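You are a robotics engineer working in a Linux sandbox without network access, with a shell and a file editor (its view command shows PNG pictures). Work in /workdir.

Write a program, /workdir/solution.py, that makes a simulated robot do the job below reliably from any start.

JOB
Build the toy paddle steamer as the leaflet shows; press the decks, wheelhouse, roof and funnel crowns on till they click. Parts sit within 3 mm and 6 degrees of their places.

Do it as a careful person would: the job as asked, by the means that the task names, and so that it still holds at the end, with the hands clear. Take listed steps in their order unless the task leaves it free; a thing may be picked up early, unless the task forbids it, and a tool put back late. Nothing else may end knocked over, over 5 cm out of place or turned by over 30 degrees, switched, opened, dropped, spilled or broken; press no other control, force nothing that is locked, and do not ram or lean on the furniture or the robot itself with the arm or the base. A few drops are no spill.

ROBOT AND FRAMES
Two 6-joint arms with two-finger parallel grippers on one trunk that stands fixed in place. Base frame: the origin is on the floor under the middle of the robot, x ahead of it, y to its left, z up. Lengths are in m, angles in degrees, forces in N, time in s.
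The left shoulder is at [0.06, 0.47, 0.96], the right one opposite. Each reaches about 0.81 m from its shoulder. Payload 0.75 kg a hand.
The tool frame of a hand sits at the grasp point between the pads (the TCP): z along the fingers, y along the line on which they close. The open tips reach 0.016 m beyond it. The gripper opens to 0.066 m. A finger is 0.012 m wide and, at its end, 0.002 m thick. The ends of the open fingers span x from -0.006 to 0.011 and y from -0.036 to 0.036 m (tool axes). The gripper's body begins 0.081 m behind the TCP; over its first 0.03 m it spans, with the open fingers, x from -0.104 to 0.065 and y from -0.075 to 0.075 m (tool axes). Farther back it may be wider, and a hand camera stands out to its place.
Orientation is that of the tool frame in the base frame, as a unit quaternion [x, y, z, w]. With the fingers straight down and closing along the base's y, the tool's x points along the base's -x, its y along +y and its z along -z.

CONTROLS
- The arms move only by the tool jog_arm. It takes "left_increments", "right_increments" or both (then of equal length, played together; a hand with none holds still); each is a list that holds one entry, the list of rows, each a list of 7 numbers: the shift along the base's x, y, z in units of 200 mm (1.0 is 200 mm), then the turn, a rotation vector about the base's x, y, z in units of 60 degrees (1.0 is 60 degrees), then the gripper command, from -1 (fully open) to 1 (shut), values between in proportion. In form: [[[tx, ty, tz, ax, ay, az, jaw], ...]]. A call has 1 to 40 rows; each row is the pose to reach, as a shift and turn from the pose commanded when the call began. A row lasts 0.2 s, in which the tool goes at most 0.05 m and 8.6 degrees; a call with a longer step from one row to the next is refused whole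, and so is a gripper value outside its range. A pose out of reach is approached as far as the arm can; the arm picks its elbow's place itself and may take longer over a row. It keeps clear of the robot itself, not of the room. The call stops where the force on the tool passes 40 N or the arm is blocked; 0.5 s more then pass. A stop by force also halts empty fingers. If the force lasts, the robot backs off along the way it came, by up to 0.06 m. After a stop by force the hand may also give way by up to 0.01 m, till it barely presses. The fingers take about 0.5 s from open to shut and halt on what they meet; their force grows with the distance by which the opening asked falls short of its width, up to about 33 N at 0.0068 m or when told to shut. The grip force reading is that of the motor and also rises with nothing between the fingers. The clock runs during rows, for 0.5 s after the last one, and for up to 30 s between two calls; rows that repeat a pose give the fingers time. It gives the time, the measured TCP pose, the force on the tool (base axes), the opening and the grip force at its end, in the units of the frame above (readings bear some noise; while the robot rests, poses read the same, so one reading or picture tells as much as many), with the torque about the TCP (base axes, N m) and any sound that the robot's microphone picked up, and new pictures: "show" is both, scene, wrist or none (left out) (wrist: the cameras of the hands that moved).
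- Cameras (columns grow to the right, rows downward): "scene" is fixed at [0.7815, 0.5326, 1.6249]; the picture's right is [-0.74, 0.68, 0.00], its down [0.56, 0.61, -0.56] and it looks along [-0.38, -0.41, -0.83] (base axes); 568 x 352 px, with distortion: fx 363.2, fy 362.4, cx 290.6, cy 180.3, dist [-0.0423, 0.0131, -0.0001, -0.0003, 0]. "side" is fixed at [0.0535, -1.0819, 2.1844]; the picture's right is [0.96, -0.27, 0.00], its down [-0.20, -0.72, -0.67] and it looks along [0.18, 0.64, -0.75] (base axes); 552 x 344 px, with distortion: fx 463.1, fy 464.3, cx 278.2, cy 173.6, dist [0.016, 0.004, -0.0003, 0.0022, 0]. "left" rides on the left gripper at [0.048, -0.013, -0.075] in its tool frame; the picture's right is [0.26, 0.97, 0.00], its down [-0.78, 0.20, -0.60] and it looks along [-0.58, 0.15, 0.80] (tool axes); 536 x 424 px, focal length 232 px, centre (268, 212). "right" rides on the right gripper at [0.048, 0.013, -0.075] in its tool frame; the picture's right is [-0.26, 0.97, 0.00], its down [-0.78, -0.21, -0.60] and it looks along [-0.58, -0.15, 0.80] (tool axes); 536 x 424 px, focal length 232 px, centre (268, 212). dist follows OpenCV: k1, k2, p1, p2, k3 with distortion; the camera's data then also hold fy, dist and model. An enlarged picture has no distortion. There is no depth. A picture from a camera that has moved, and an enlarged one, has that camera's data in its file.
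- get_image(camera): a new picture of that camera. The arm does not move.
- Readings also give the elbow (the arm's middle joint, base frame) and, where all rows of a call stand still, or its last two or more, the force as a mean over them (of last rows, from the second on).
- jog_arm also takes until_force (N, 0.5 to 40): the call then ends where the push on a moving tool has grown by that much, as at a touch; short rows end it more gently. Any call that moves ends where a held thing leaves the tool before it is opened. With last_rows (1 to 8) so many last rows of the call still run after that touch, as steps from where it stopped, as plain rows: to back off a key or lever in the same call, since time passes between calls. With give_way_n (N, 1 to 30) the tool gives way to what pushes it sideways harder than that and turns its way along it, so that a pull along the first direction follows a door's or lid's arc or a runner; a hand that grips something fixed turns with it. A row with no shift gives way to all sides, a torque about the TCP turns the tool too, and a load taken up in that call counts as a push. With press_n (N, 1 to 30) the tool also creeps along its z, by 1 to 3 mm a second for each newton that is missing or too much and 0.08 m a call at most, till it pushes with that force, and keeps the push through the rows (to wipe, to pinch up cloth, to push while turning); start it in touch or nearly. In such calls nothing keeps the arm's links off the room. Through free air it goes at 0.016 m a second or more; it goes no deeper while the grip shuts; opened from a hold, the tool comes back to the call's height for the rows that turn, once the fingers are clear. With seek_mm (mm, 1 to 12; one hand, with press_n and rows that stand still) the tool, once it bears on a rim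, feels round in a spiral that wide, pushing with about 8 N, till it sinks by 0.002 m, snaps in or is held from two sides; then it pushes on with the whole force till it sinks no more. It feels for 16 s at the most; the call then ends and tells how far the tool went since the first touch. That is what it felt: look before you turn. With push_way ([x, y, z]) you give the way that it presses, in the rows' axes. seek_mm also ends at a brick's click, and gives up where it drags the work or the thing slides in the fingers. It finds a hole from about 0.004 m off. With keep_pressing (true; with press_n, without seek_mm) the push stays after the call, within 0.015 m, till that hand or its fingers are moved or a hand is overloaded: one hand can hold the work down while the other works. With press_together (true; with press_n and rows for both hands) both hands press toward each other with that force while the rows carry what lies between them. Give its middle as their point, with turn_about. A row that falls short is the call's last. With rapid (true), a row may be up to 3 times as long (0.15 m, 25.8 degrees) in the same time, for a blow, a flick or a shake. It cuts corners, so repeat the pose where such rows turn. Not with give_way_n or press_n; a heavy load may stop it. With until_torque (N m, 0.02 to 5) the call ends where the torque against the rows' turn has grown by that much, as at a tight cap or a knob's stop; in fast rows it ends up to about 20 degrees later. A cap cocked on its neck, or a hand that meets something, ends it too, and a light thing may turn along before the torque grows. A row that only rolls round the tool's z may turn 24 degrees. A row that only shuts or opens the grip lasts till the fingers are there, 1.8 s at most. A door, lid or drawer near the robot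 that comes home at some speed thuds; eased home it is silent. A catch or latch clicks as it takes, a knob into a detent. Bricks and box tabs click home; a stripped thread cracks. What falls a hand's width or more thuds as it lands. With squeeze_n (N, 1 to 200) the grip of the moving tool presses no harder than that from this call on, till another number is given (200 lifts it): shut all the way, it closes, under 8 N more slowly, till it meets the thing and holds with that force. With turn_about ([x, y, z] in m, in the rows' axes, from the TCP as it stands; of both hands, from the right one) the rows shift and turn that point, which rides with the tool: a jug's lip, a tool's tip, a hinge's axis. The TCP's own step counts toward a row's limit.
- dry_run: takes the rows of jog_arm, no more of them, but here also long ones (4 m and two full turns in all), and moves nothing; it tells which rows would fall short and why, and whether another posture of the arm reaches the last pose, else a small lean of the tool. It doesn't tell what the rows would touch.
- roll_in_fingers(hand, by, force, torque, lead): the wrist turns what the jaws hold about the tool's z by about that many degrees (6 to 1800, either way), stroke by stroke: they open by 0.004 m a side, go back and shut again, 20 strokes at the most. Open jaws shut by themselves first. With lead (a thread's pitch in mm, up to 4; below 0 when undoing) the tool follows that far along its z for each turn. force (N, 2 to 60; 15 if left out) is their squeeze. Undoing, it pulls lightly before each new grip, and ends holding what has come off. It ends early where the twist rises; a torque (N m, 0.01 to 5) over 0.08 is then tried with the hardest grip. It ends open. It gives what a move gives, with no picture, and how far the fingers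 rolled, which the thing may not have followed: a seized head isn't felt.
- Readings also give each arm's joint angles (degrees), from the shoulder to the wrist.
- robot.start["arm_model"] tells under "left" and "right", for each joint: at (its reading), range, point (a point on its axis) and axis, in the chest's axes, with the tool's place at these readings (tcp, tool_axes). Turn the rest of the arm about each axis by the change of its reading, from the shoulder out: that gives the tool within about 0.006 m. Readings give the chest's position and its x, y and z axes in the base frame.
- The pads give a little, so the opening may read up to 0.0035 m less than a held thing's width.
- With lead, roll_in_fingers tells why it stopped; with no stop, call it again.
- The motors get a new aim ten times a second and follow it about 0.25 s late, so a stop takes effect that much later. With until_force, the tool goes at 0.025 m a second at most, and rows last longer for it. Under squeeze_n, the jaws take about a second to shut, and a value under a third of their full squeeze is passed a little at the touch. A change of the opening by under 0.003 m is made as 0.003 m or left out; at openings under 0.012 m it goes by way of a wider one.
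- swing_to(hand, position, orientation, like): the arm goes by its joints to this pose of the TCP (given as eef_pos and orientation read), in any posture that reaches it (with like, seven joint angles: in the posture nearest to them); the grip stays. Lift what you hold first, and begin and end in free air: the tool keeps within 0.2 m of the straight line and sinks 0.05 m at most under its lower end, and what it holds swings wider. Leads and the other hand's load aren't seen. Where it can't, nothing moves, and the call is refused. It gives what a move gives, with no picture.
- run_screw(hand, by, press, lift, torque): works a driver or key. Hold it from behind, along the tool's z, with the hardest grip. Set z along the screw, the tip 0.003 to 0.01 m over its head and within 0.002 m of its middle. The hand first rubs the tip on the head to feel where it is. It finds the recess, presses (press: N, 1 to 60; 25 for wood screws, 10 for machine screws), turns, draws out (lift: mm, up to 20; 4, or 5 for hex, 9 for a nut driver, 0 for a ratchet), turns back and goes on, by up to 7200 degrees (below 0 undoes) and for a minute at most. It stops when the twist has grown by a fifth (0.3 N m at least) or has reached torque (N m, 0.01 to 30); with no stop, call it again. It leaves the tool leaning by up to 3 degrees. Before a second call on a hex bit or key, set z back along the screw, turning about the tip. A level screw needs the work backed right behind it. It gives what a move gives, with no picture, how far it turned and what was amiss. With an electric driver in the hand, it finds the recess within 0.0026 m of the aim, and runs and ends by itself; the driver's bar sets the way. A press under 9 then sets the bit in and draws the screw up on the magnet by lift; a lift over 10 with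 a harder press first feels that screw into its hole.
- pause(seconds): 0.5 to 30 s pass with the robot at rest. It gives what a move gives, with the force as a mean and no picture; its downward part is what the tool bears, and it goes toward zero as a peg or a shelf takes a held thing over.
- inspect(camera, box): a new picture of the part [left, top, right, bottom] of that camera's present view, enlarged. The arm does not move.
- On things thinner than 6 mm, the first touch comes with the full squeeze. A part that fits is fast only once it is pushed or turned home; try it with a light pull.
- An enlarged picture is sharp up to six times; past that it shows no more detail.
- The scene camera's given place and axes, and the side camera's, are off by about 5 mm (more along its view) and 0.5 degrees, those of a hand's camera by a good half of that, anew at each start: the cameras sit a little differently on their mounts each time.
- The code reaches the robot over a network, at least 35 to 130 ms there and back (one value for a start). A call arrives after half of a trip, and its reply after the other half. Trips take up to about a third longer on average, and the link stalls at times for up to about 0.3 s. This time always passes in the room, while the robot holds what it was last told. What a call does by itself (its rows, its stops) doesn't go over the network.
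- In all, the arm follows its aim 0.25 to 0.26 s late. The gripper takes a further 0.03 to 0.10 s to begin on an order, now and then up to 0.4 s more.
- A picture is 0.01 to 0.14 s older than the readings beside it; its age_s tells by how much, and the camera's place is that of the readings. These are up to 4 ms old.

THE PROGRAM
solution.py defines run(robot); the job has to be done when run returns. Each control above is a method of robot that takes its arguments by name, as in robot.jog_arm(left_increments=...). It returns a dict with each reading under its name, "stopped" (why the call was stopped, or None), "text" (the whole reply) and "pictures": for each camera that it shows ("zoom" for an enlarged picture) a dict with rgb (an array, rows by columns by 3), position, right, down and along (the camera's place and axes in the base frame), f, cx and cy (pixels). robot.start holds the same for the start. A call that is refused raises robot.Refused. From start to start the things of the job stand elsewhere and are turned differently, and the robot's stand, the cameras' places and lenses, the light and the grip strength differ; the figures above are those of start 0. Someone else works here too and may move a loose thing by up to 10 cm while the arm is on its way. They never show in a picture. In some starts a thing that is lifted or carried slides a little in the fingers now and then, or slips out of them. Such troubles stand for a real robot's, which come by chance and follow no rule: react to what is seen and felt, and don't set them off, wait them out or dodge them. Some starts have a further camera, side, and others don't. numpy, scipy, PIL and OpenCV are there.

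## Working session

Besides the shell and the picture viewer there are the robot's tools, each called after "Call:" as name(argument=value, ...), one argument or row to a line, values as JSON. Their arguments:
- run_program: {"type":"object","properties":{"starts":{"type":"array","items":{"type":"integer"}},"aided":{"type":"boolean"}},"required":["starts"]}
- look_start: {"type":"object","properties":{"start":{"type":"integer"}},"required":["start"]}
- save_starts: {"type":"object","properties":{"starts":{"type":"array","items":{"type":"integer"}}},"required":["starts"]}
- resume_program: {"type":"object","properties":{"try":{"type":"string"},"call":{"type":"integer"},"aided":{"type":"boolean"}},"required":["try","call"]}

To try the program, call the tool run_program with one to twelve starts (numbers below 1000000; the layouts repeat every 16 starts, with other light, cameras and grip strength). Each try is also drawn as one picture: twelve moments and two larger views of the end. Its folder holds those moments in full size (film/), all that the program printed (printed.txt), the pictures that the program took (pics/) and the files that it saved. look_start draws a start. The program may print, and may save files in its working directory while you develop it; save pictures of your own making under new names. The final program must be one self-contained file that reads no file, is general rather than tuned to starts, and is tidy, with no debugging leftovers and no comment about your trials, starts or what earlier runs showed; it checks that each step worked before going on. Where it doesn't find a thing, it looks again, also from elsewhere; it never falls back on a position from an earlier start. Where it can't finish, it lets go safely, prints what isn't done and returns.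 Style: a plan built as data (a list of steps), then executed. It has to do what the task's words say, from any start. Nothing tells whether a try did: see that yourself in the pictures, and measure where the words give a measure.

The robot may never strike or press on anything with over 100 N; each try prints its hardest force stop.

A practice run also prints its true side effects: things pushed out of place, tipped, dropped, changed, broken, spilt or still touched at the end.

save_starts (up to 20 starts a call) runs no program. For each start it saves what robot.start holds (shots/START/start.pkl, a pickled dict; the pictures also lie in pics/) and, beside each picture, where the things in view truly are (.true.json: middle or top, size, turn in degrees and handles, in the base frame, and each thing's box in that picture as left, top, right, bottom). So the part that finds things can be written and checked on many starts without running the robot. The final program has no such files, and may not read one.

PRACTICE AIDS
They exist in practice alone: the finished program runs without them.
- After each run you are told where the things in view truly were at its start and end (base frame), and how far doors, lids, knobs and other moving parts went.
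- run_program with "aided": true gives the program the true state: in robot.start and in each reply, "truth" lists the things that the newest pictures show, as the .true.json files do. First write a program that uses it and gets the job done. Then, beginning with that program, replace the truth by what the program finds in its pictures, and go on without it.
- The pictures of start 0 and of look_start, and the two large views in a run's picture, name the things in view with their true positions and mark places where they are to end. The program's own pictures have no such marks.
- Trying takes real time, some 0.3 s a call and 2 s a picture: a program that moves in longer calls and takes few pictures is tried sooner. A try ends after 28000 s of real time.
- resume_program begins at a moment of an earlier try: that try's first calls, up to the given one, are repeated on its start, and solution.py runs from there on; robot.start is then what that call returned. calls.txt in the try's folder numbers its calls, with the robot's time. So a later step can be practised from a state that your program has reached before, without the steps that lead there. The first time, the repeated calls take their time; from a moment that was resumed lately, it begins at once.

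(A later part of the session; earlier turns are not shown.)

```bash
cd /workdir && cat src/e_belief.py src/f_arm.py src/g_bench.py
```

```text
from d_sight import *


# ---------------------------------------------------------------- arm kinematics

SHOULDERS = {'left': np.array([0.06, 0.47, 0.96]), 'right': np.array([0.06, -0.47, 0.96])}
AXES = (Z, Y, Y, X, Y, X)
LINKS = np.array([(0, 0, 0), (0.05955, 0, 0.3), (0.3, 0, 0), (0, 0, 0), (0, 0, 0), (0.1998, 0, 0)])
TOOL_AXES = np.array([[0, 0, 1.0], [0, 1, 0], [-1, 0, 0]])


def forward(angles):
    """The tool's pose from the shoulder at these joint angles, and its twist for each joint's turn."""
    point, rotation, axes, points = np.zeros(3), np.eye(3), [], []
    for axis, angle, link in zip(AXES, angles, LINKS):
        axes.append(rotation @ axis)
        points.append(point)
        rotation = rotation @ turn(axis * angle)
        point = point + rotation @ link
    return frame(point, rotation @ TOOL_AXES), np.c_[np.cross(axes, point - points), axes].T


def joints_for(poses):
    """The joint angles for one tool pose or a stack of them; NaN where out of reach."""
    wrist = poses[..., :3, 3] - LINKS[5, 0] * poses[..., :3, 2]
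    span, upper, fore = length(wrist), length(LINKS[1]), LINKS[2, 0]
    crook = math.atan2(LINKS[1, 0], LINKS[1, 2])
    with np.errstate(invalid='ignore'):
        bend = np.arccos((span ** 2 - upper ** 2 - fore ** 2) / (2 * upper * fore))
        rise = np.arccos((span ** 2 + upper ** 2 - fore ** 2) / (2 * span * upper))
    waist = np.arctan2(wrist[..., 1], wrist[..., 0])
    shoulder = math.pi / 2 - crook - rise - np.arcsin(wrist[..., 2] / span)
    elbow = bend + crook - math.pi / 2
    dip = shoulder + elbow
    ahead = np.stack([np.cos(waist) * np.cos(dip), np.sin(waist) * np.cos(dip), -np.sin(dip)], -1)
    beside = np.stack([-np.sin(waist), np.cos(waist), 0 * waist], -1)
    rest = np.stack([ahead, beside, np.cross(ahead, beside)], -2) @ poses[..., :3, :3] @ TOOL_AXES.T
    return np.stack([waist, shoulder, elbow,
                     np.arctan2(rest[..., 1, 0], -rest[..., 2, 0]),
                     np.arccos(np.clip(rest[..., 0, 0], -1, 1)),
                     np.arctan2(rest[..., 0, 1], rest[..., 0, 2])], -1)


# ---------------------------------------------------------------- what is believed

class Belief:
    """One Kalman filter over the arms' errors, the table's height and all things' poses."""

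    def __init__(self):
        self.mean, self.covariance = np.zeros(0), np.zeros((0, 0))

    def new_slot(self):
        self.mean, self.covariance = np.pad(self.mean, (0, 6)), np.pad(self.covariance, (0, 6))
        return slice(len(self.mean) - 6, len(self.mean))

    def reset(self, slot, covariance):
        self.mean[slot] = self.covariance[slot] = self.covariance[:, slot] = 0
        self.covariance[slot, slot] = covariance

    def absorb(self, observer, node, pose, information, pull=np.zeros(6)):
        """Take in a measurement of the node's pose in the observer's frame."""
        prior = self.mean
        for _ in range(2):
            expected, rates = node.seen_from(observer)
            shared = self.covariance @ rates.T
            gain = shared @ np.linalg.inv(np.eye(6) + information @ rates @ shared)
            miss = twist_between(pose, expected) + rates @ (prior - self.mean)
            self.mean = prior + gain @ (pull - information @ miss)
        reduced = self.covariance - gain @ information @ shared.T
        self.covariance = (reduced + reduced.T) / 2


class Node:
    """A frame whose pose in its parent's frame is a base pose and an uncertain twist."""

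    def __init__(self, belief, parent, base, covariance):
        self.belief, self.slot = belief, belief.new_slot()
        self.put(parent, base, covariance)

    def put(self, parent, base, covariance):
        self.parent, self.base = parent, base
        self.belief.reset(self.slot, covariance)

    @property
    def local(self):
        return nudged(self.base, self.belief.mean[self.slot])

    @property
    def pose(self):
        return self.parent.pose @ self.local if self.parent else self.local

    def rates(self):
        """The frame's twist for a change of each entry of the belief."""
        rates = np.zeros((6, len(self.belief.mean)))
        if not self.parent:
            rates[:, self.slot] = np.eye(6)
            return rates
        rotation = self.parent.pose[:3, :3]
        rates[:, self.slot] = in_axes(rotation)
        return rates + lever(rotation @ self.local[:3, 3]) @ self.parent.rates()

    def seen_from(self, other):
        """The frame's pose in another frame, and the rates of that."""
        own, theirs = self.pose, other.pose
        rates = self.rates() - lever(own[:3, 3] - theirs[:3, 3]) @ other.rates()
        return inverse(theirs) @ own, in_axes(theirs[:3, :3].T) @ rates

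    def doubt_from(self, other):
        """The frame's pose in another frame, and the covariance of that."""
        pose, rates = self.seen_from(other)
        return pose, rates @ self.belief.covariance @ rates.T

    def loosen(self, covariance):
        self.belief.covariance[self.slot, self.slot] += covariance

    def fade(self, share, covariance):
        """Forget this share of what is known about the twist, which then has `covariance`."""
        belief, keep = self.belief, math.sqrt(1 - share)
        belief.mean[self.slot] *= keep
        belief.covariance[self.slot] *= keep
        belief.covariance[:, self.slot] *= keep
        self.loosen(covariance * share)

    def attach(self, parent):
        """From now on ride with another frame, from the present pose."""
        pose, rates = self.seen_from(parent)
        shared = rates @ self.belief.covariance
        self.parent, self.base = parent, pose
        self.belief.mean[self.slot] = 0
        self.belief.covariance[self.slot], self.belief.covariance[:, self.slot] = shared, shared.T
        self.belief.covariance[self.slot, self.slot] = shared @ rates.T


class Linkage(Node):
    """An arm's tool frame: its joints stand at their readings plus uncertain offsets."""

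    def __init__(self, belief, shoulder):
        super().__init__(belief, shoulder, None, np.diag((np.array([0.7, 0.5, 0.6, 2, 1.7, 2.5]) * DEG) ** 2))
        self.angles, self.cache = np.zeros(6), (None, None)

    @property
    def offsets(self):
        return self.belief.mean[self.slot]

    def solved(self):
        angles = self.angles + self.offsets
        if not np.array_equal(angles, self.cache[0]):
            self.cache = angles, forward(angles)
        return self.cache[1]

    @property
    def local(self):
        return self.solved()[0]

    def rates(self):
        rates = super().rates()
        rates[:, self.slot] = rates[:, self.slot] @ self.solved()[1]
        return rates
from e_belief import *


# ---------------------------------------------------------------- driving an arm

STIFFNESS = np.array([43, 265, 227, 78, 37, 10.4])              # of the joints, N m per radian
PLAY = np.array([0.26, 0.78, 0.48, 0.08, 0.15, 0.28]) * DEG     # how far a joint trails its command
JITTER = np.array([0.06, 0.12, 0.18, 0.13, 0.2, 0.2]) * DEG     # and how much that scatters
PINCH = np.array([3.1, 0, 15.5]) * MM                           # where the fingertips hold, in the tool
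WIDEST = 66 * MM
STEADY = dict(give_way_n=30)                                    # the arm tracks small steps best this way


@functools.cache
def finger_pair(gap):
    """The fingers in the tool's frame, this many millimetres apart."""
    tip = (17.2, -1.9, 8.2, 0.06, 1.66), (-40, -21.9, 19.3, 5.5, 27.2)
    root = (-39.9, -22, 23, 5.5, 27), (-48, -26, 28, 6.3, 28), (-57, -27, 29, 7, 28), (-82, -21, 22, 7.5, 28)
    return Shape(*[
        Solid('black', Loft([[(x, sign * (y + gap / 2), z) for x, y in ((x0, y0), (x1, y0), (x1, y1), (x0, y1))]
                             for z, x0, x1, y0, y1 in levels]), exact=levels is tip)
        for levels in (tip, root) for sign in (1, -1)])


def sag(angles):
    """How far its own weight turns each joint from its command."""
    upper = LINKS[1, 0] * math.cos(angles[1]) + LINKS[1, 2] * math.sin(angles[1])
    fore = LINKS[2, 0] * math.cos(angles[1] + angles[2])
    torque = -2.5 * forward(angles)[1][2] + (0, 15 * upper + 4.5 * fore, 4.5 * fore, 0, 0, 0)
    return torque / STIFFNESS


class Mishap(Exception):
    """Something did not go as planned; the step may be tried again."""


class Arm:
    def __init__(self, robot, belief, side):
        self.robot, self.side = robot, side
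        self.shoulder = Node(belief, None, frame(SHOULDERS[side]), spread(7, 4, 4, 0.4, 0.4, 0))
        self.linkage = Linkage(belief, self.shoulder)
        self.tool = Node(belief, self.linkage, at(), spread(0, 0, 0, 0, 0, 0))
        self.read(robot.start)
        mount = inverse(self.reading) @ camera_pose(robot.start['pictures'][side])
        self.camera = Node(belief, self.tool, mount, spread(2.5, 2.5, 3, 0.2, 0.2, 0.2))
        self.command = self.angles - sag(self.angles)
        self.play = PLAY.copy()
        self.servo_doubt = np.array([np.diag([play, play / 4]) ** 2 for play in PLAY])
        self.gap = WIDEST
        self.load = None

    def read(self, reply):
        self.reply = reply
        self.reading = frame(reply[f'{self.side}_eef_pos'],
                             Rotation.from_quat(reply[f'{self.side}_orientation']).as_matrix())
        self.opening = reply[f'{self.side}_opening']
        self.angles = joints_for(shifted(self.reading, -SHOULDERS[self.side]))
        self.suppose(self.angles)

    def suppose(self, angles):
        """Set the arm's model to these joint readings."""
        travel = length(angles - self.linkage.angles)
        if travel:
            self.tool.fade(min(travel / (20 * DEG), 1), spread(0.3, 0.3, 0.3, 0.1, 0.1, 0.1))
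            self.tool.loosen(spread(0.1, 0.1, 0.1, 0.04, 0.04, 0.04))
            self.linkage.angles = angles

    def angles_for(self, poses):
        """The joint readings at which the tool truly has these poses."""
        return joints_for(inverse(self.shoulder.pose) @ poses) - self.linkage.offsets

    def pose_at(self, angles):
        return self.shoulder.pose @ forward(angles + self.linkage.offsets)[0]

    @property
    def fingers(self):
        return finger_pair(round(self.opening / MM * 2) / 2)

    def send(self, commands, **options):
        """Command the joints through these angles, one row each."""
        steps = []
        for before, after in zip([self.command] + commands, commands):
            twist = twist_between(forward(before)[0], forward(after)[0])
            count = 1 + int(max(length(twist[:3]) / (46 * MM), length(twist[3:]) / (8 * DEG)))
            steps += list(np.linspace(before, after, count + 1)[1:])
        for first in range(0, len(steps), 40):
            origin, rows = forward(self.command)[0], []
            for self.command in steps[first:first + 40]:
                twist = twist_between(origin, forward(self.command)[0])
                rows.append([*twist[:3] / 0.2, *twist[3:] / (60 * DEG), 1 - 2 * self.gap / WIDEST])
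            self.read(self.robot.jog_arm(**{f'{self.side}_increments': [np.array(rows).tolist()]}, **options))
            if self.reply['stopped']:
                self.command = self.angles - sag(self.angles) / 2
                self.servo_doubt[:, 0, 0] += (3 * DEG) ** 2
                raise Mishap(self.reply['stopped'])

    def follow(self, path, speed=0.16, free=True, **options):
        """Take the joints along a path of angles, allowing for their sag and play."""
        path = np.array([self.angles, *path])
        poses = [forward(angles)[0] for angles in path]
        twists = np.array([twist_between(*pair) for pair in zip(poses, poses[1:])])
        rows = np.r_[0, np.cumsum(np.maximum(length(twists[:, :3]) / (0.2 * speed), length(twists[:, 3:]) / (6 * DEG)))]
        count = math.ceil(rows[-1] + 0.5)
        times = np.minimum(np.arange(1, count + 1) / (count - 0.5), 1) * rows[-1]
        commands, before = [], self.angles
        lean = np.clip((self.command - self.angles + sag(self.angles)) / self.play, -0.99, 0.99)
        for angles in np.stack([np.interp(times, rows, column) for column in path.T], 1):
            moving = abs(angles - before) > JITTER / 2
            lean, before = np.where(moving, np.sign(angles - before), lean), np.where(moving, angles, before)
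            commands.append(angles - sag(angles) + lean * self.play)
        self.send(commands + commands[-1:], **options)
        if free:
            self.learn_servo(lean, length(path[-1] - path[0]))

    def learn_servo(self, lean, travel):
        """From where a free move ended, correct each joint's supposed command and its play."""
        lead = self.command - self.angles + sag(self.angles)
        lean = np.where((abs(lean) < 1) & (abs(lead) > self.play), np.sign(lead), lean)
        self.servo_doubt[:, 0, 0] += JITTER ** 2 * min(0.15 + travel / (10 * DEG), 4)
        for joint in np.flatnonzero(abs(lean) == 1):
            shared = self.servo_doubt[joint] @ (1, lean[joint])
            gain = shared / (shared @ (1, lean[joint]) + JITTER[joint] ** 2)
            miss = lead[joint] - lean[joint] * self.play[joint]
            self.command[joint] -= gain[0] * miss
            self.play[joint] = np.clip(self.play[joint] + gain[1] * miss, PLAY[joint] / 2, PLAY[joint] * 1.6)
            self.servo_doubt[joint] -= np.outer(gain, shared)

    def slide(self, pose, speed=0.1, free=True):
        """Take the tool straight to a pose."""
        start = self.pose_at(self.angles)
        twist = twist_between(start, pose @ inverse(self.tool.local))
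        count = 1 + int(length(twist[:3]) / (8 * MM))
        self.follow([self.angles_for(nudged(start, twist * (k + 1) / count)) for k in range(count)],
                    speed, free, **STEADY)

    def grip(self, gap, **options):
        self.gap = gap
        self.send([self.command], **STEADY, **options)

    def push(self, force, point, rows=5):
        """Lean on what the tool touches at a point with this force."""
        rates = in_axes(self.shoulder.pose[:3, :3]) @ self.linkage.solved()[1]
        torque = force @ (lever(point - self.tool.pose[:3, 3]) @ rates)[:3]
        goal = self.angles - sag(self.angles) + torque / STIFFNESS
        self.send(list(np.linspace(self.command, goal, rows + 1)[1:]))
from f_arm import *


# ---------------------------------------------------------------- the things on the table

class Thing(Node):
    def __init__(self, kind, parent, base, covariance):
        super().__init__(parent.belief, parent, base, covariance)
        self.kind, self.shape = kind, kind.shape

    @property
    def corners(self):
        return carry(self.pose, self.shape.corners)


class View(Picture):
    """A picture together with how the arm stood when it was taken."""

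    def __init__(self, picture, wood, arm):
        super().__init__(picture, wood)
        self.arm, self.angles, self.fingers = arm, arm.angles, arm.fingers

    @property
    def camera(self):
        return self.arm.pose_at(self.angles) @ self.arm.camera.local

    def scene(self, things):
        """The things and the fingers as (shape, pose in the camera's frame)."""
        inward = inverse(self.camera)
        return ([(thing.shape, inward @ thing.pose) for thing in things]
                + [(self.fingers, inverse(self.arm.camera.local))])

    def covers(self, things):
        """For each colour, a generous mask of where the things and the fingers have it."""
        masks = {}
        for shape, pose in self.scene(things):
            for solid in shape.solids:
                corners = carry(pose, solid.body.corners)
                if corners[:, 2].min() > 0 or shape is self.fingers:
                    polygon = cv2.convexHull(np.rint(self.project(corners)).astype(np.int32))
                    mask = masks.setdefault(solid.colour, np.zeros(self.size[::-1], np.uint8))
                    cv2.polylines(cv2.fillConvexPoly(mask, polygon, 1), [polygon], True, 1, 3 + round(self.focal / 150))
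        return masks


GOOD_FIT = 0.45


class Bench:
    """The table, the things on it and the two arms, as far as they are known."""

    def __init__(self, robot):
        self.robot, self.belief = robot, Belief()
        self.table = Node(self.belief, None, at(z=740), spread(0, 0, 10, 0, 0, 0))
        self.arms = [Arm(robot, self.belief, side) for side in SHOULDERS]
        self.wood = {}
        self.things = []

    def photograph(self, arm, points=None):
        """A picture from the arm's camera, enlarged about these points if any are given."""
        box = None
        if points is not None:
            whole = self.robot.start['pictures'][arm.side]
            size = np.array(whole['rgb'].shape[1::-1])
            seen = carry(inverse(arm.camera.pose), points)
            pixels = seen[:, :2] / np.maximum(seen[:, 2:], 0.01) * whole['f'] + (whole['cx'], whole['cy'])
            low, high = np.clip([pixels.min(0), pixels.max(0)], 0, size)
            half = size / 2 * np.clip(((high - low + 24) / size).max(), 1 / 6, 1)
            middle = np.clip((low + high) / 2, half, size - half)
            if half[0] < 0.45 * size[0]:
                box = [round(value) for value in (*middle - half, *middle + half)]
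        if box:
            picture = self.robot.inspect(camera=arm.side, box=box)['pictures']['zoom']
        else:
            picture = self.robot.get_image(camera=arm.side)['pictures'][arm.side]
        if arm not in self.wood:
            self.wood[arm] = wood_colour(picture)
        return View(picture, self.wood[arm], arm)

    def measure(self, view, thing):
        """Refine a thing's pose from a view; tells how well it fits, or None if it is hidden."""
        arm = view.arm
        arm.suppose(view.angles)
        fit = fit_shape(view, thing.shape, *thing.doubt_from(arm.camera),
                        view.scene(other for other in self.things if other is not thing))
        quality = fit.quality if fit and len(fit.outline.local) >= 16 else None
        if quality and quality > GOOD_FIT:
            self.belief.absorb(arm.camera, thing, fit.pose, fit.information, fit.pull)
        arm.suppose(arm.angles)
        return quality

    def measure_fingers(self, view):
        """Find from the fingers' picture how the camera sits on its hand."""
        arm = view.arm
        fit = fit_shape(view, view.fingers, *arm.tool.doubt_from(arm.camera), [])
        if fit and fit.quality > GOOD_FIT:
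            self.belief.absorb(arm.camera, arm.tool, fit.pose, fit.information / 3, fit.pull / 3)
```

```bash
cd /workdir && cat src/g2_search.py src/h_plan.py
```

```text
from g_bench import *


# ---------------------------------------------------------------- searching by colour

LIGHT = {'white', 'pale', 'steel', 'striped'}
ALIKE = {'white': LIGHT, 'pale': LIGHT | {'grey'}, 'steel': LIGHT | {'grey'}, 'striped': LIGHT | {'orange'},
         'grey': LIGHT | {'grey', 'black'}, 'brown': {'brown', 'orange', 'red'}, 'yellow': {'yellow', 'orange'},
         'cream': {'cream', 'yellow'}, 'dusk': set(COLOURS), 'black': set(COLOURS) - {'white', 'cream'}}


@functools.cache
def silhouette(kind, direction):
    """Points on a part and just beside it as seen along a direction, their colours and their weights."""
    shape, sight = kind.shape, unit(np.array(direction, float))
    across = np.linalg.svd(sight[None])[2][1:]
    flat = (shape.corners - shape.middle) @ across.T
    step = math.sqrt(ConvexHull(flat).volume / 300)
    margin = max(1, 2.5 * MM / step)
    (u0, v0), (u1, v1) = flat.min(0) - (margin + 1.4) * step, flat.max(0) + (margin + 1.4) * step
    grid = np.moveaxis(np.mgrid[u0:u1:step, v0:v1:step], 0, -1)
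    rays = unit(grid @ across + 50 * sight)
    depth, _, colour, _ = cast([(shape, frame(50 * sight - shape.middle))], rays.reshape(-1, 3))
    depth, colour = depth.reshape(grid.shape[:2]), colour.reshape(grid.shape[:2])
    gap, nearest = ndimage.distance_transform_edt(np.isinf(depth), return_indices=True)
    points = rays * depth[tuple(nearest)][..., None] + shape.middle - 50 * sight
    inside, beside = np.flatnonzero(gap == 0), np.flatnonzero((gap > margin) & (gap <= margin + 1))
    random = np.random.default_rng(0)
    inside, beside = random.permutation(inside)[:110], random.permutation(beside)[:50]
    weights = np.where(colour.ravel()[inside] == 'dusk', 0.4, 1)
    return (np.insert(points.reshape(-1, 3)[np.r_[inside, beside]], 3, 1, 1).T.astype(np.float32),
            np.array([kind.palette.index(name) for name in colour.ravel()[np.r_[inside, beside]]]),
            np.r_[weights / weights.sum(), np.full(len(beside), 1 / len(beside))])


class Clues:
    """What a view says for and against a part's colours at each pixel, known things aside."""

    def __init__(self, view, kind, things):
        self.view, self.kind, self.camera = view, kind, view.camera
        covers = view.covers(things)
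        covered = np.any(list(covers.values()), 0)
        self.votes = np.zeros((len(kind.palette), *view.size[::-1] + 2), np.float32)
        strictness = 1 if kind.colour in ('white', 'pale', 'steel', 'grey', 'black') else 0.4
        wooden = likeness('table', view.hsv)
        against = (0.2 + 0.6 * wooden * (view.hsv[..., 2] > 0.45)) * ~covered
        self.votes[0, 1:-1, 1:-1] = 0.5 * strictness * (wooden - 1) * ~covered
        for index, colour in enumerate(kind.palette[1:], 1):
            like = view.map_of(colour)
            for other in covers.keys() & ALIKE.get(colour, {colour}):
                like[covers[other] > 0] = 0
            self.votes[index, 1:-1, 1:-1] = like - (1 - like) * against
            self.votes[0, 1:-1, 1:-1] = np.minimum(self.votes[0, 1:-1, 1:-1], -1.6 * strictness * like * (colour == kind.colour))

    def score(self, poses):
        """How well (-1 to 1) the view bears out each of these poses."""
        poses = inverse(self.camera) @ poses
        middles = poses[:, :3, :3] @ self.kind.shape.middle + poses[:, :3, 3]
        rows = np.flatnonzero(self.view.shows(self.view.project(middles), -100))
        directions = np.rint(4 * np.einsum('ni,nij->nj', unit(middles), poses[:, :3, :3]))[rows].astype(int)
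        keys, scores = directions @ (81, 9, 1), np.zeros(len(poses))
        lens = np.c_[np.eye(3, 2) * self.view.focal, [*self.view.centre + 1.5, 1]]
        projections = (lens @ poses[:, :3]).swapaxes(0, 1).astype(np.float32)
        for key, first in zip(*np.unique(keys, return_index=True)):
            points, colours, weights = silhouette(self.kind, tuple(directions[first]))
            chosen = rows[keys == key]
            across, down, ahead = projections[:, chosen] @ points
            columns, lines = (across / ahead).astype(int), (down / ahead).astype(int)
            places = np.ravel_multi_index((colours, lines, columns), self.votes.shape, mode='clip')
            scores[chosen] = self.votes.take(places) @ weights
        return np.maximum(scores, scores / 4)

    def proposals(self, rotations, spots):
        """The few poses about these spots on the table that this view favours most."""
        shape, eye, floor = self.kind.shape, self.camera[:3, 3], spots[0, 2]
        spots = spots + Z * shape.middle[2]
        pixels = self.view.project(carry(inverse(self.camera), spots))
        shown = self.view.shows(pixels, 0)
        window = round(1.3 * shape.girth * self.view.focal / (eye[2] - floor))
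        density = cv2.blur(self.votes[1, 1:-1, 1:-1].clip(0), (window, window))
        spots = spots[shown][density[tuple(np.rint(pixels[shown]).astype(int).T[::-1])] > 0.1]
        heights = floor - ((shape.corners - shape.middle) @ rotations[:, 2].T).min(0)
        middles = eye + (spots - eye)[:, None] * ((heights - eye[2]) / (spots[:, 2:] - eye[2]))[..., None]
        poses = frame(middles - rotations @ shape.middle, rotations).reshape(-1, 4, 4)
        return leaders(shape, poses, self.score(poses), 8)


def leaders(shape, poses, scores, count):
    """The best poses with a positive score, no two of them at one place."""
    middles, chosen = poses[:, :3, :3] @ shape.middle + poses[:, :3, 3], []
    while len(chosen) < count and (scores > 0).any():
        chosen.append(scores.argmax())
        scores = np.where(length(middles - middles[chosen[-1]]) < 0.7 * shape.radius, 0, scores)
    return poses[chosen]


@functools.cache
def attitudes(kind, ups):
    """The rotations that point one of these directions of a part upward, look-alikes left out."""
    step = np.clip(5 * MM / kind.shape.radius, 10 * DEG, 20 * DEG)
    kept = np.zeros((0, 3, 3))
    for up, yaw in itertools.product(ups, np.arange(0, math.tau, step)):
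        rotation = turn(Z * yaw) @ Rotation.align_vectors([Z], [up])[0].as_matrix()
        if not (np.einsum('aij,bij->ab', kept, rotation @ kind.turns[:, :3, :3]) > 1 + 2 * math.cos(0.6 * step)).any():
            kept = np.concatenate([kept, rotation[None]])
    return kept


def polish(clues, pose, deviations):
    """Climb from a pose to the one that all views together favour."""
    middle, random = clues[0].kind.shape.middle, np.random.default_rng(0)
    for scale in (1, 1, 0.7, 0.5, 0.35, 0.25):
        twists = random.standard_normal((120, 6)) * np.sqrt(np.diag(deviations)) * scale
        rotations = Rotation.from_rotvec(twists[:, 3:]).as_matrix() @ pose[:3, :3]
        poses = frame(carry(pose, middle) + twists[:, :3] - rotations @ middle, rotations)
        best = np.argsort(-sum(clue.score(poses) for clue in clues))[:5]
        pose = nudged(pose @ frame(middle), twists[best].mean(0)) @ frame(-middle)
    return pose


def merits(clues, poses):
    """How well the two best views bear out each pose, less what any view holds against it."""
    scores = np.sort([clue.score(poses) for clue in clues], 0)
    return scores[-2:].mean(0) + scores.clip(max=0).sum(0) / 2


def search(clues, ground, floor, ups, lifts):
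    """Poses at which the views seem to show a part, with their merits, the best first."""
    kind, poses, loose = clues[0].kind, [np.zeros((0, 4, 4))], len(ups) > 1
    pitch, margin = 2 * MM + kind.shape.girth / 7, max(2 * kind.shape.girth - 50 * MM, (4 + 20 * loose) * MM)
    spots = np.mgrid[0.15:0.8:pitch, -0.72:0.62:pitch, :1].reshape(3, -1).T + Z * floor
    spots = spots[ground.inland(spots) > -margin - 15 * MM]
    for clue in clues:
        for pose in clue.proposals(attitudes(kind, ups), spots):
            toward = clue.camera[:3, 3] - carry(pose, kind.shape.middle)
            poses.append(shifted(pose, np.outer(lifts, toward / toward[2]) * MM))
    poses = np.concatenate(poses)
    poses, found = poses[ground.inland(carry_all(poses, kind.shape.middle[None])[:, 0]) > -margin], []
    deviations = spread(2.5, 2.5, 2 * (len(lifts) > 1), 12 * loose, 12 * loose, 12 if loose else 6)
    for pose in leaders(kind.shape, poses, merits(clues, poses), 8):
        pose = polish([clue for clue in clues if clue.score(pose[None])[0] > 0], pose, deviations)
        found.append((merits(clues, pose[None])[0], pose))
    return sorted(found, key=lambda pair: -pair[0])


def adopt(bench, clues, pose, covariance, least):
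    """Take a found part among the known things, provided that its edges fit in the best views."""
    belief = bench.belief
    before = belief.mean.copy(), belief.covariance.copy()
    thing = Thing(clues[0].kind, bench.table, inverse(bench.table.pose) @ pose, covariance)
    scores = np.array([clue.score(pose[None])[0] for clue in clues])
    fits = (bench.measure(clues[index].view, thing) for index in np.argsort(-scores) if scores[index])
    qualities = list(itertools.islice((quality for quality in fits if quality is not None), 8))
    bench.qualities = qualities or [0]  # DEV
    if qualities and np.mean(qualities[:3]) > least:
        bench.things.append(thing)
        return thing
    belief.mean, belief.covariance = before
    return None


class Ground:
    """Where the table is bare or bears known things, as seen in some views.

    What lies behind that top is taken for leaflet stands.
    """
    CELL = 4 * MM
    GRID = np.moveaxis(np.mgrid[0:1:CELL, -0.8:0.8:CELL, :1][..., 0], 0, -1)

    def __init__(self, views, things, floor):
        grid, wood, total = self.GRID + Z * floor, 0, 0.004
        for view in views:
            points = carry(inverse(view.camera), grid)
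            seen = ~np.any(list(view.covers(things).values()), 0)
            layers = np.stack([seen, seen * likeness('table', view.hsv) * (view.hsv[..., 2] > 0.35)], -1)
            layers = cv2.remap(layers.astype(np.float32), view.project(points).astype(np.float32), None, cv2.INTER_LINEAR)
            weight = (points[..., 2] > 0.01) * unit(view.camera[:3, 3] - grid)[..., 2] ** 4
            total, wood = total + weight * layers[..., 0], wood + weight * layers[..., 1]
        top = (wood > 0.6 * total) | self.under(thing.corners for thing in things)
        labels = ndimage.label(ndimage.binary_opening(ndimage.binary_closing(top, iterations=2), iterations=4))[0]
        top = labels == 1 + np.bincount(labels.ravel())[1:].argmax()
        top = ndimage.binary_fill_holes(top | ndimage.binary_closing(top, np.ones((3, 3)), 10))
        self.depth = (ndimage.distance_transform_edt(top) - ndimage.distance_transform_edt(~top)) * self.CELL
        nearest = ndimage.distance_transform_edt(~top, return_indices=True)[1]
        rows, columns = np.indices(top.shape)
        self.behind = np.where(rows - nearest[0] > abs(columns - nearest[1]), -self.depth, 0).astype(np.float32)

    def under(self, outlines):
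        """The cells beneath any of these sets of corners."""
        mask = np.zeros(self.GRID.shape[:2], np.uint8)
        for corners in outlines:
            cv2.fillConvexPoly(mask, cv2.convexHull(np.stack(self.cells(corners)[::-1], -1)), 1)
        return mask > 0

    def inland(self, points):
        """How far within the table's free top these points lie."""
        return self.depth[self.cells(points)]

    def cells(self, points):
        cells = np.rint((points[..., :2] - self.GRID[0, 0, :2]) / self.CELL).astype(np.int32)
        return tuple(np.moveaxis(np.clip(cells, 0, np.int32(self.GRID.shape[:2]) - 1), -1, 0))
from g2_search import *


# ---------------------------------------------------------------- keeping clear of things

CLEARANCES = np.array([0, 1, 2, 3, 5, 8]) * MM
CROWDING = np.array([np.inf, 12, 5, 2.5, 1, 0.4, 0])    # the cost of keeping none, one, ... of them
STAND_SLOPE, STAND_HEIGHT = 2.0, 0.28


class Relief:
    """The height of the table, the leaflet stands and some things, on a grid of millimetres."""

    def __init__(self, placed, ground, floor):
        self.ground, self.corner = ground, ground.GRID[0, 0, :2]
        behind = cv2.resize(ground.behind, None, fx=ground.CELL / MM, fy=ground.CELL / MM)
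        heights = np.minimum(STAND_SLOPE * (behind - 3 * MM).clip(0), STAND_HEIGHT) + np.float32(floor)
        self.layers = [heights]
        for shape, pose in placed:
            cells = self.cells(carry(pose, shape.corners))
            (x0, y0), (x1, y1) = np.min(cells, 1), np.max(cells, 1) + 1
            beneath = np.mgrid[x0:x1, y0:y1].reshape(2, -1).T * MM + self.corner
            eye = carry(pose, shape.middle) + 100 * Z
            rays = unit(np.insert(beneath, 2, floor, 1) - eye)
            top = eye[2] + cast([(shape, shifted(pose, -eye))], rays)[0] * rays[:, 2]
            heights[x0:x1, y0:y1] = np.maximum(heights[x0:x1, y0:y1], top.reshape(x1 - x0, y1 - y0))
        for step in np.diff(CLEARANCES):
            disc = cv2.getStructuringElement(cv2.MORPH_ELLIPSE, (2 * round(step / MM) + 1,) * 2)
            self.layers.append(cv2.dilate(self.layers[-1], disc) + np.float32(step / 2))

    def cells(self, points):
        return tuple(np.clip((points[..., axis] - self.corner[axis]) / MM + 0.5, 0, size - 1).astype(int)
                     for axis, size in enumerate(self.layers[0].shape))

    def headroom(self, points, layer=-1):
        """How far each set of points could sink before it touches a layer."""
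        return (points[..., 2] - self.layers[layer][self.cells(points)]).min(-1)

    def crowding(self, poses, gap):
        """The cost of the clearance that the hand keeps at each of these poses."""
        fingers, body = carry_all(poses, finger_points(round(gap / MM))), carry_all(poses, HAND_BODY)
        cells = np.ravel_multi_index(self.cells(fingers), self.layers[0].shape)
        cost = CROWDING[sum((fingers[..., 2] > layer.take(cells)).all(-1) for layer in self.layers)]
        overhang = self.ground.behind[self.ground.cells(body[..., ::5, :])].max(-1)
        return np.where(self.headroom(body) > 0, cost + overhang / 0.04, np.inf)


@functools.cache
def finger_points(gap):
    """Points on the fingers, in the tool's frame, when they are this many millimetres apart."""
    points = []
    for solid in finger_pair(gap).solids:
        first, last = solid.body.outlines[[0, -1]]
        for share in (0, 0.05, 0.12, 0.2, 0.3, 0.42, 0.56, 0.7, 0.85) if solid.exact else (0, 0.3, 0.6):
            outline = (first + share * (last - first)) * (1 if solid.exact else (1.3, 1, 1))
            count = 2 if solid.exact and share < 0.25 else 4
            points += [outline + k / count * (np.roll(outline, 1, 0) - outline) for k in range(count)]
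    return np.concatenate(points)


def box_points(x0, x1, half_y, z0, z1):
    """Points on the sides and the front of a box in the tool's frame (mm)."""
    grid = np.mgrid[x0:x1:1j * ((x1 - x0) // 18 + 2), -half_y:half_y:1j * (half_y // 9 + 2), z0:z1:1j * ((z0 - z1) // 22 + 2)]
    shell = np.ones(grid.shape[1:], bool)
    shell[1:-1, 1:-1, 1:] = False
    return grid[:, shell].T * MM


HAND_BODY = np.concatenate([box_points(-28, 28, 77, -79, -112), box_points(36, 70, 34, -64, -112),
                            box_points(-106, -36, 32, -84, -140), box_points(-40, 45, 40, -125, -215)])


@functools.cache
def skin_points(shape):
    """Points all over the convex skin of a shape."""
    hull = ConvexHull(shape.corners)
    shares = np.random.default_rng(0).dirichlet([0.6] * 3, 300)
    points = np.r_[shape.corners, (shares @ hull.points[hull.simplices]).reshape(-1, 3)]
    return points[np.unique(points // (7 * MM), axis=0, return_index=True)[1]]


# ---------------------------------------------------------------- choosing grasps

LOWEST = np.array([-120, -70, -55, -165, 19, -165]) * DEG
HIGHEST = np.array([120, 75, 80, 165, 118, 165]) * DEG
OPENINGS = ((16 * MM, 0), (10 * MM, 0.3), (6 * MM, 1))      # how much wider than a part to open, and the cost


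@dataclass
class Grasps:
    poses: np.ndarray       # of the tool in the part's frame, by grasp and by look-alike turn of the part
    widths: np.ndarray
    costs: np.ndarray       # by grasp and by opening


@functools.cache
def grasps_of(kind):
    """All the ways in which the hand can hold a part without touching the rest of it."""
    poses, widths, costs = [], [], []
    pitches = Rotation.from_rotvec(np.outer(np.arange(0, 360, 5), Y * DEG)).as_matrix()
    for point, heading, width, cost in kind.pinches:
        if heading == 'up':
            bases = [turn(X * 90 * DEG), turn(-X * 90 * DEG)]
        else:
            headings = np.arange(0, 360, 15) if heading is None else np.array([heading, heading + 180])
            bases = [turn(Z * (angle - 90) * DEG) for angle in headings[:max(1, len(headings) // kind.symmetry)]]
        rotations = (np.array(bases)[:, None] @ pitches).reshape(-1, 3, 3)
        for pose in frame(np.array(point) * MM - rotations @ PINCH, rotations):
            row = []
            for spare, extra in OPENINGS[::-1]:
                points = carry(pose, finger_points(round(min(width * MM + spare, WIDEST) / MM)))
                if any(kind.shape.contains(points + shift * MM) for shift in (pose[:3, 2] / 2, 2 * pose[:3, 1], -2 * pose[:3, 1])):
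                    break
                row.insert(0, cost + extra)
            if row and not kind.shape.contains(carry(pose, HAND_BODY)):
                poses.append(kind.turns @ pose)
                widths.append(width * MM)
                costs.append([np.inf] * (len(OPENINGS) - len(row)) + row)
    return Grasps(np.array(poses), np.array(widths), np.array(costs))


def strain(arm, poses):
    """How awkward these tool poses, and those a little above them, are for the arm; inf if out of reach."""
    result, downward = np.full(poses.shape[:-2], np.inf), poses[..., 2, 2] < -0.5
    poses = poses[downward]
    sight = unit(poses[:, :3, :3] @ (PINCH - arm.camera.base[:3, 3]))
    total = (np.arccos(np.minimum(-poses[:, 2, 2], 1)) / (22 * DEG)) ** 2 + 5 * np.maximum(-sight[:, 2] - 0.85, 0)
    for lift in (0, 50):
        angles = arm.angles_for(at(z=lift) @ poses)
        spare = np.minimum(angles - LOWEST, HIGHEST - angles).min(-1)
        total += np.where(spare > 0, np.exp(-abs(spare) / (8 * DEG)), np.inf)
    result[downward] = total
    return result


@dataclass
class Holds:
    """For each grasp of a part at one pose: its cost, the tool's pose and the gap to open to."""
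    costs: np.ndarray
    tools: np.ndarray
    gaps: np.ndarray


def holds(arm, relief, grasps, pose, skews=(0,)):
    """Rate the grasps of a part at a pose; the closing fingers may have to turn it by one of `skews`."""
    count, pinch = len(grasps.poses), frame(PINCH)
    square = pose @ grasps.poses @ pinch
    poses = np.concatenate([frame(square[..., :3, 3], turn(Z * skew * DEG) @ square[..., :3, :3]) for skew in skews], 1)
    poses = poses @ inverse(pinch)
    strains = strain(arm, poses) + np.repeat(np.abs(skews) / 2, square.shape[1])
    costs, gaps = np.full(strains.shape, np.inf), np.zeros(strains.shape)
    for width, (opening, (spare, _)) in itertools.product(set(grasps.widths), enumerate(OPENINGS)):
        least = strains + np.where(grasps.widths == width, grasps.costs[:, opening], np.inf)[:, None]
        for column in np.argsort(least, 1).T:
            rows = np.flatnonzero(least[np.arange(count), column] + 0.2 < costs.min(1))
            if not len(rows):
                break
            chosen, gap = (rows, column[rows]), min(width + spare, WIDEST)
            total = least[chosen] + relief.crowding(poses[chosen], gap)
            gaps[chosen] = np.where(total < costs[chosen], gap, gaps[chosen])
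            costs[chosen] = np.minimum(total, costs[chosen])
    best = np.arange(count), costs.argmin(1)
    return Holds(costs[best], poses[best], gaps[best])


# ---------------------------------------------------------------- choosing places and routes

HANDLING = 5    # the cost of one more pick and place


def stretch(arm, points):
    """A quick guess at the strain of working at these points."""
    distance = length((points - SHOULDERS[arm.side])[..., :2])
    return (np.maximum(distance - 0.53, 0.3 - distance).clip(0) / 0.07) ** 2


def places(kind, ups, ground, floor, taken):
    """Poses at which a part could rest on the table, by attitude and spot, and the room around each."""
    rotations = attitudes(kind, ups)
    spots = ground.GRID[::4, ::4][ground.depth[::4, ::4] > 30 * MM]
    heights = floor - (kind.shape.corners @ rotations[:, 2].T).min(0)
    poses = frame(spots + heights[:, None, None] * Z, rotations[:, None])
    room = np.minimum(ndimage.distance_transform_edt(~ground.under(taken)) * ground.CELL, ground.depth)
    outline = skin_points(kind.shape)
    outline = outline[::1 + len(outline) // 150]
    return poses, np.array([room[ground.cells(carry_all(row, outline))].min(-1) for row in poses])


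def resting_places(bench, thing, ups, taken):
    """A choice of free places for a part that suit either arm or both, and what each costs."""
    poses, room = places(thing.kind, ups, bench.ground, bench.floor, taken)
    costs = np.where(room > 8 * MM, 8 * np.exp(-room.clip(0) / 0.022), np.inf)
    costs += 3 * length(poses[..., :3, 3] - thing.pose[:3, 3]) + 5 * np.exp(-bench.ground.inland(poses[..., 3]) / 0.03)
    left, right = (stretch(arm, poses[..., :3, 3]) for arm in bench.arms)
    chosen = {pair for guess in (2 * left, left + right, 2 * right) for pair in enumerate((costs + guess).argmin(1))}
    return [(poses[pair], costs[pair]) for pair in sorted(chosen) if costs[pair] < np.inf]


@dataclass
class Leg:
    """One pick and place."""
    arm: Arm
    grasp: np.ndarray       # the tool's pose in the part's frame
    width: float
    gap: float
    target: int             # which stop it leads to
    cost: float             # of the whole route


def first_leg(arms, thing, stops):
    """The start of the cheapest way to bring a part from the first stop to the last, or None.

    A stop is (pose, the relief around it, its cost).
    """
    grasps = grasps_of(thing.kind)
    skews = (0,) if thing.kind.symmetry == ROUND and thing.upright else (0, 5, -5, 10, -10, 16, -16, 22, -22)
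    rated = [[holds(arm, relief, grasps, pose, (0,) if index else skews) for index, (pose, relief, _) in enumerate(stops)]
             for arm in arms]
    costs = np.array([[hold.costs for hold in row] for row in rated])
    legs = np.array([(costs[:, [start]] + costs).min((0, 2)) for start in range(len(stops))])
    legs += HANDLING + np.array([cost for _, _, cost in stops])
    totals, following = csgraph.dijkstra(legs.T, indices=len(stops) - 1, return_predecessors=True)
    if totals[0] == np.inf:
        return None
    side, grasp = np.unravel_index((costs[:, 0] + costs[:, following[0]]).argmin(), costs[:, 0].shape)
    hold = rated[side][0]
    return Leg(arms[side], inverse(thing.pose) @ hold.tools[grasp], grasps.widths[grasp], hold.gaps[grasp],
               following[0], totals[0])
```

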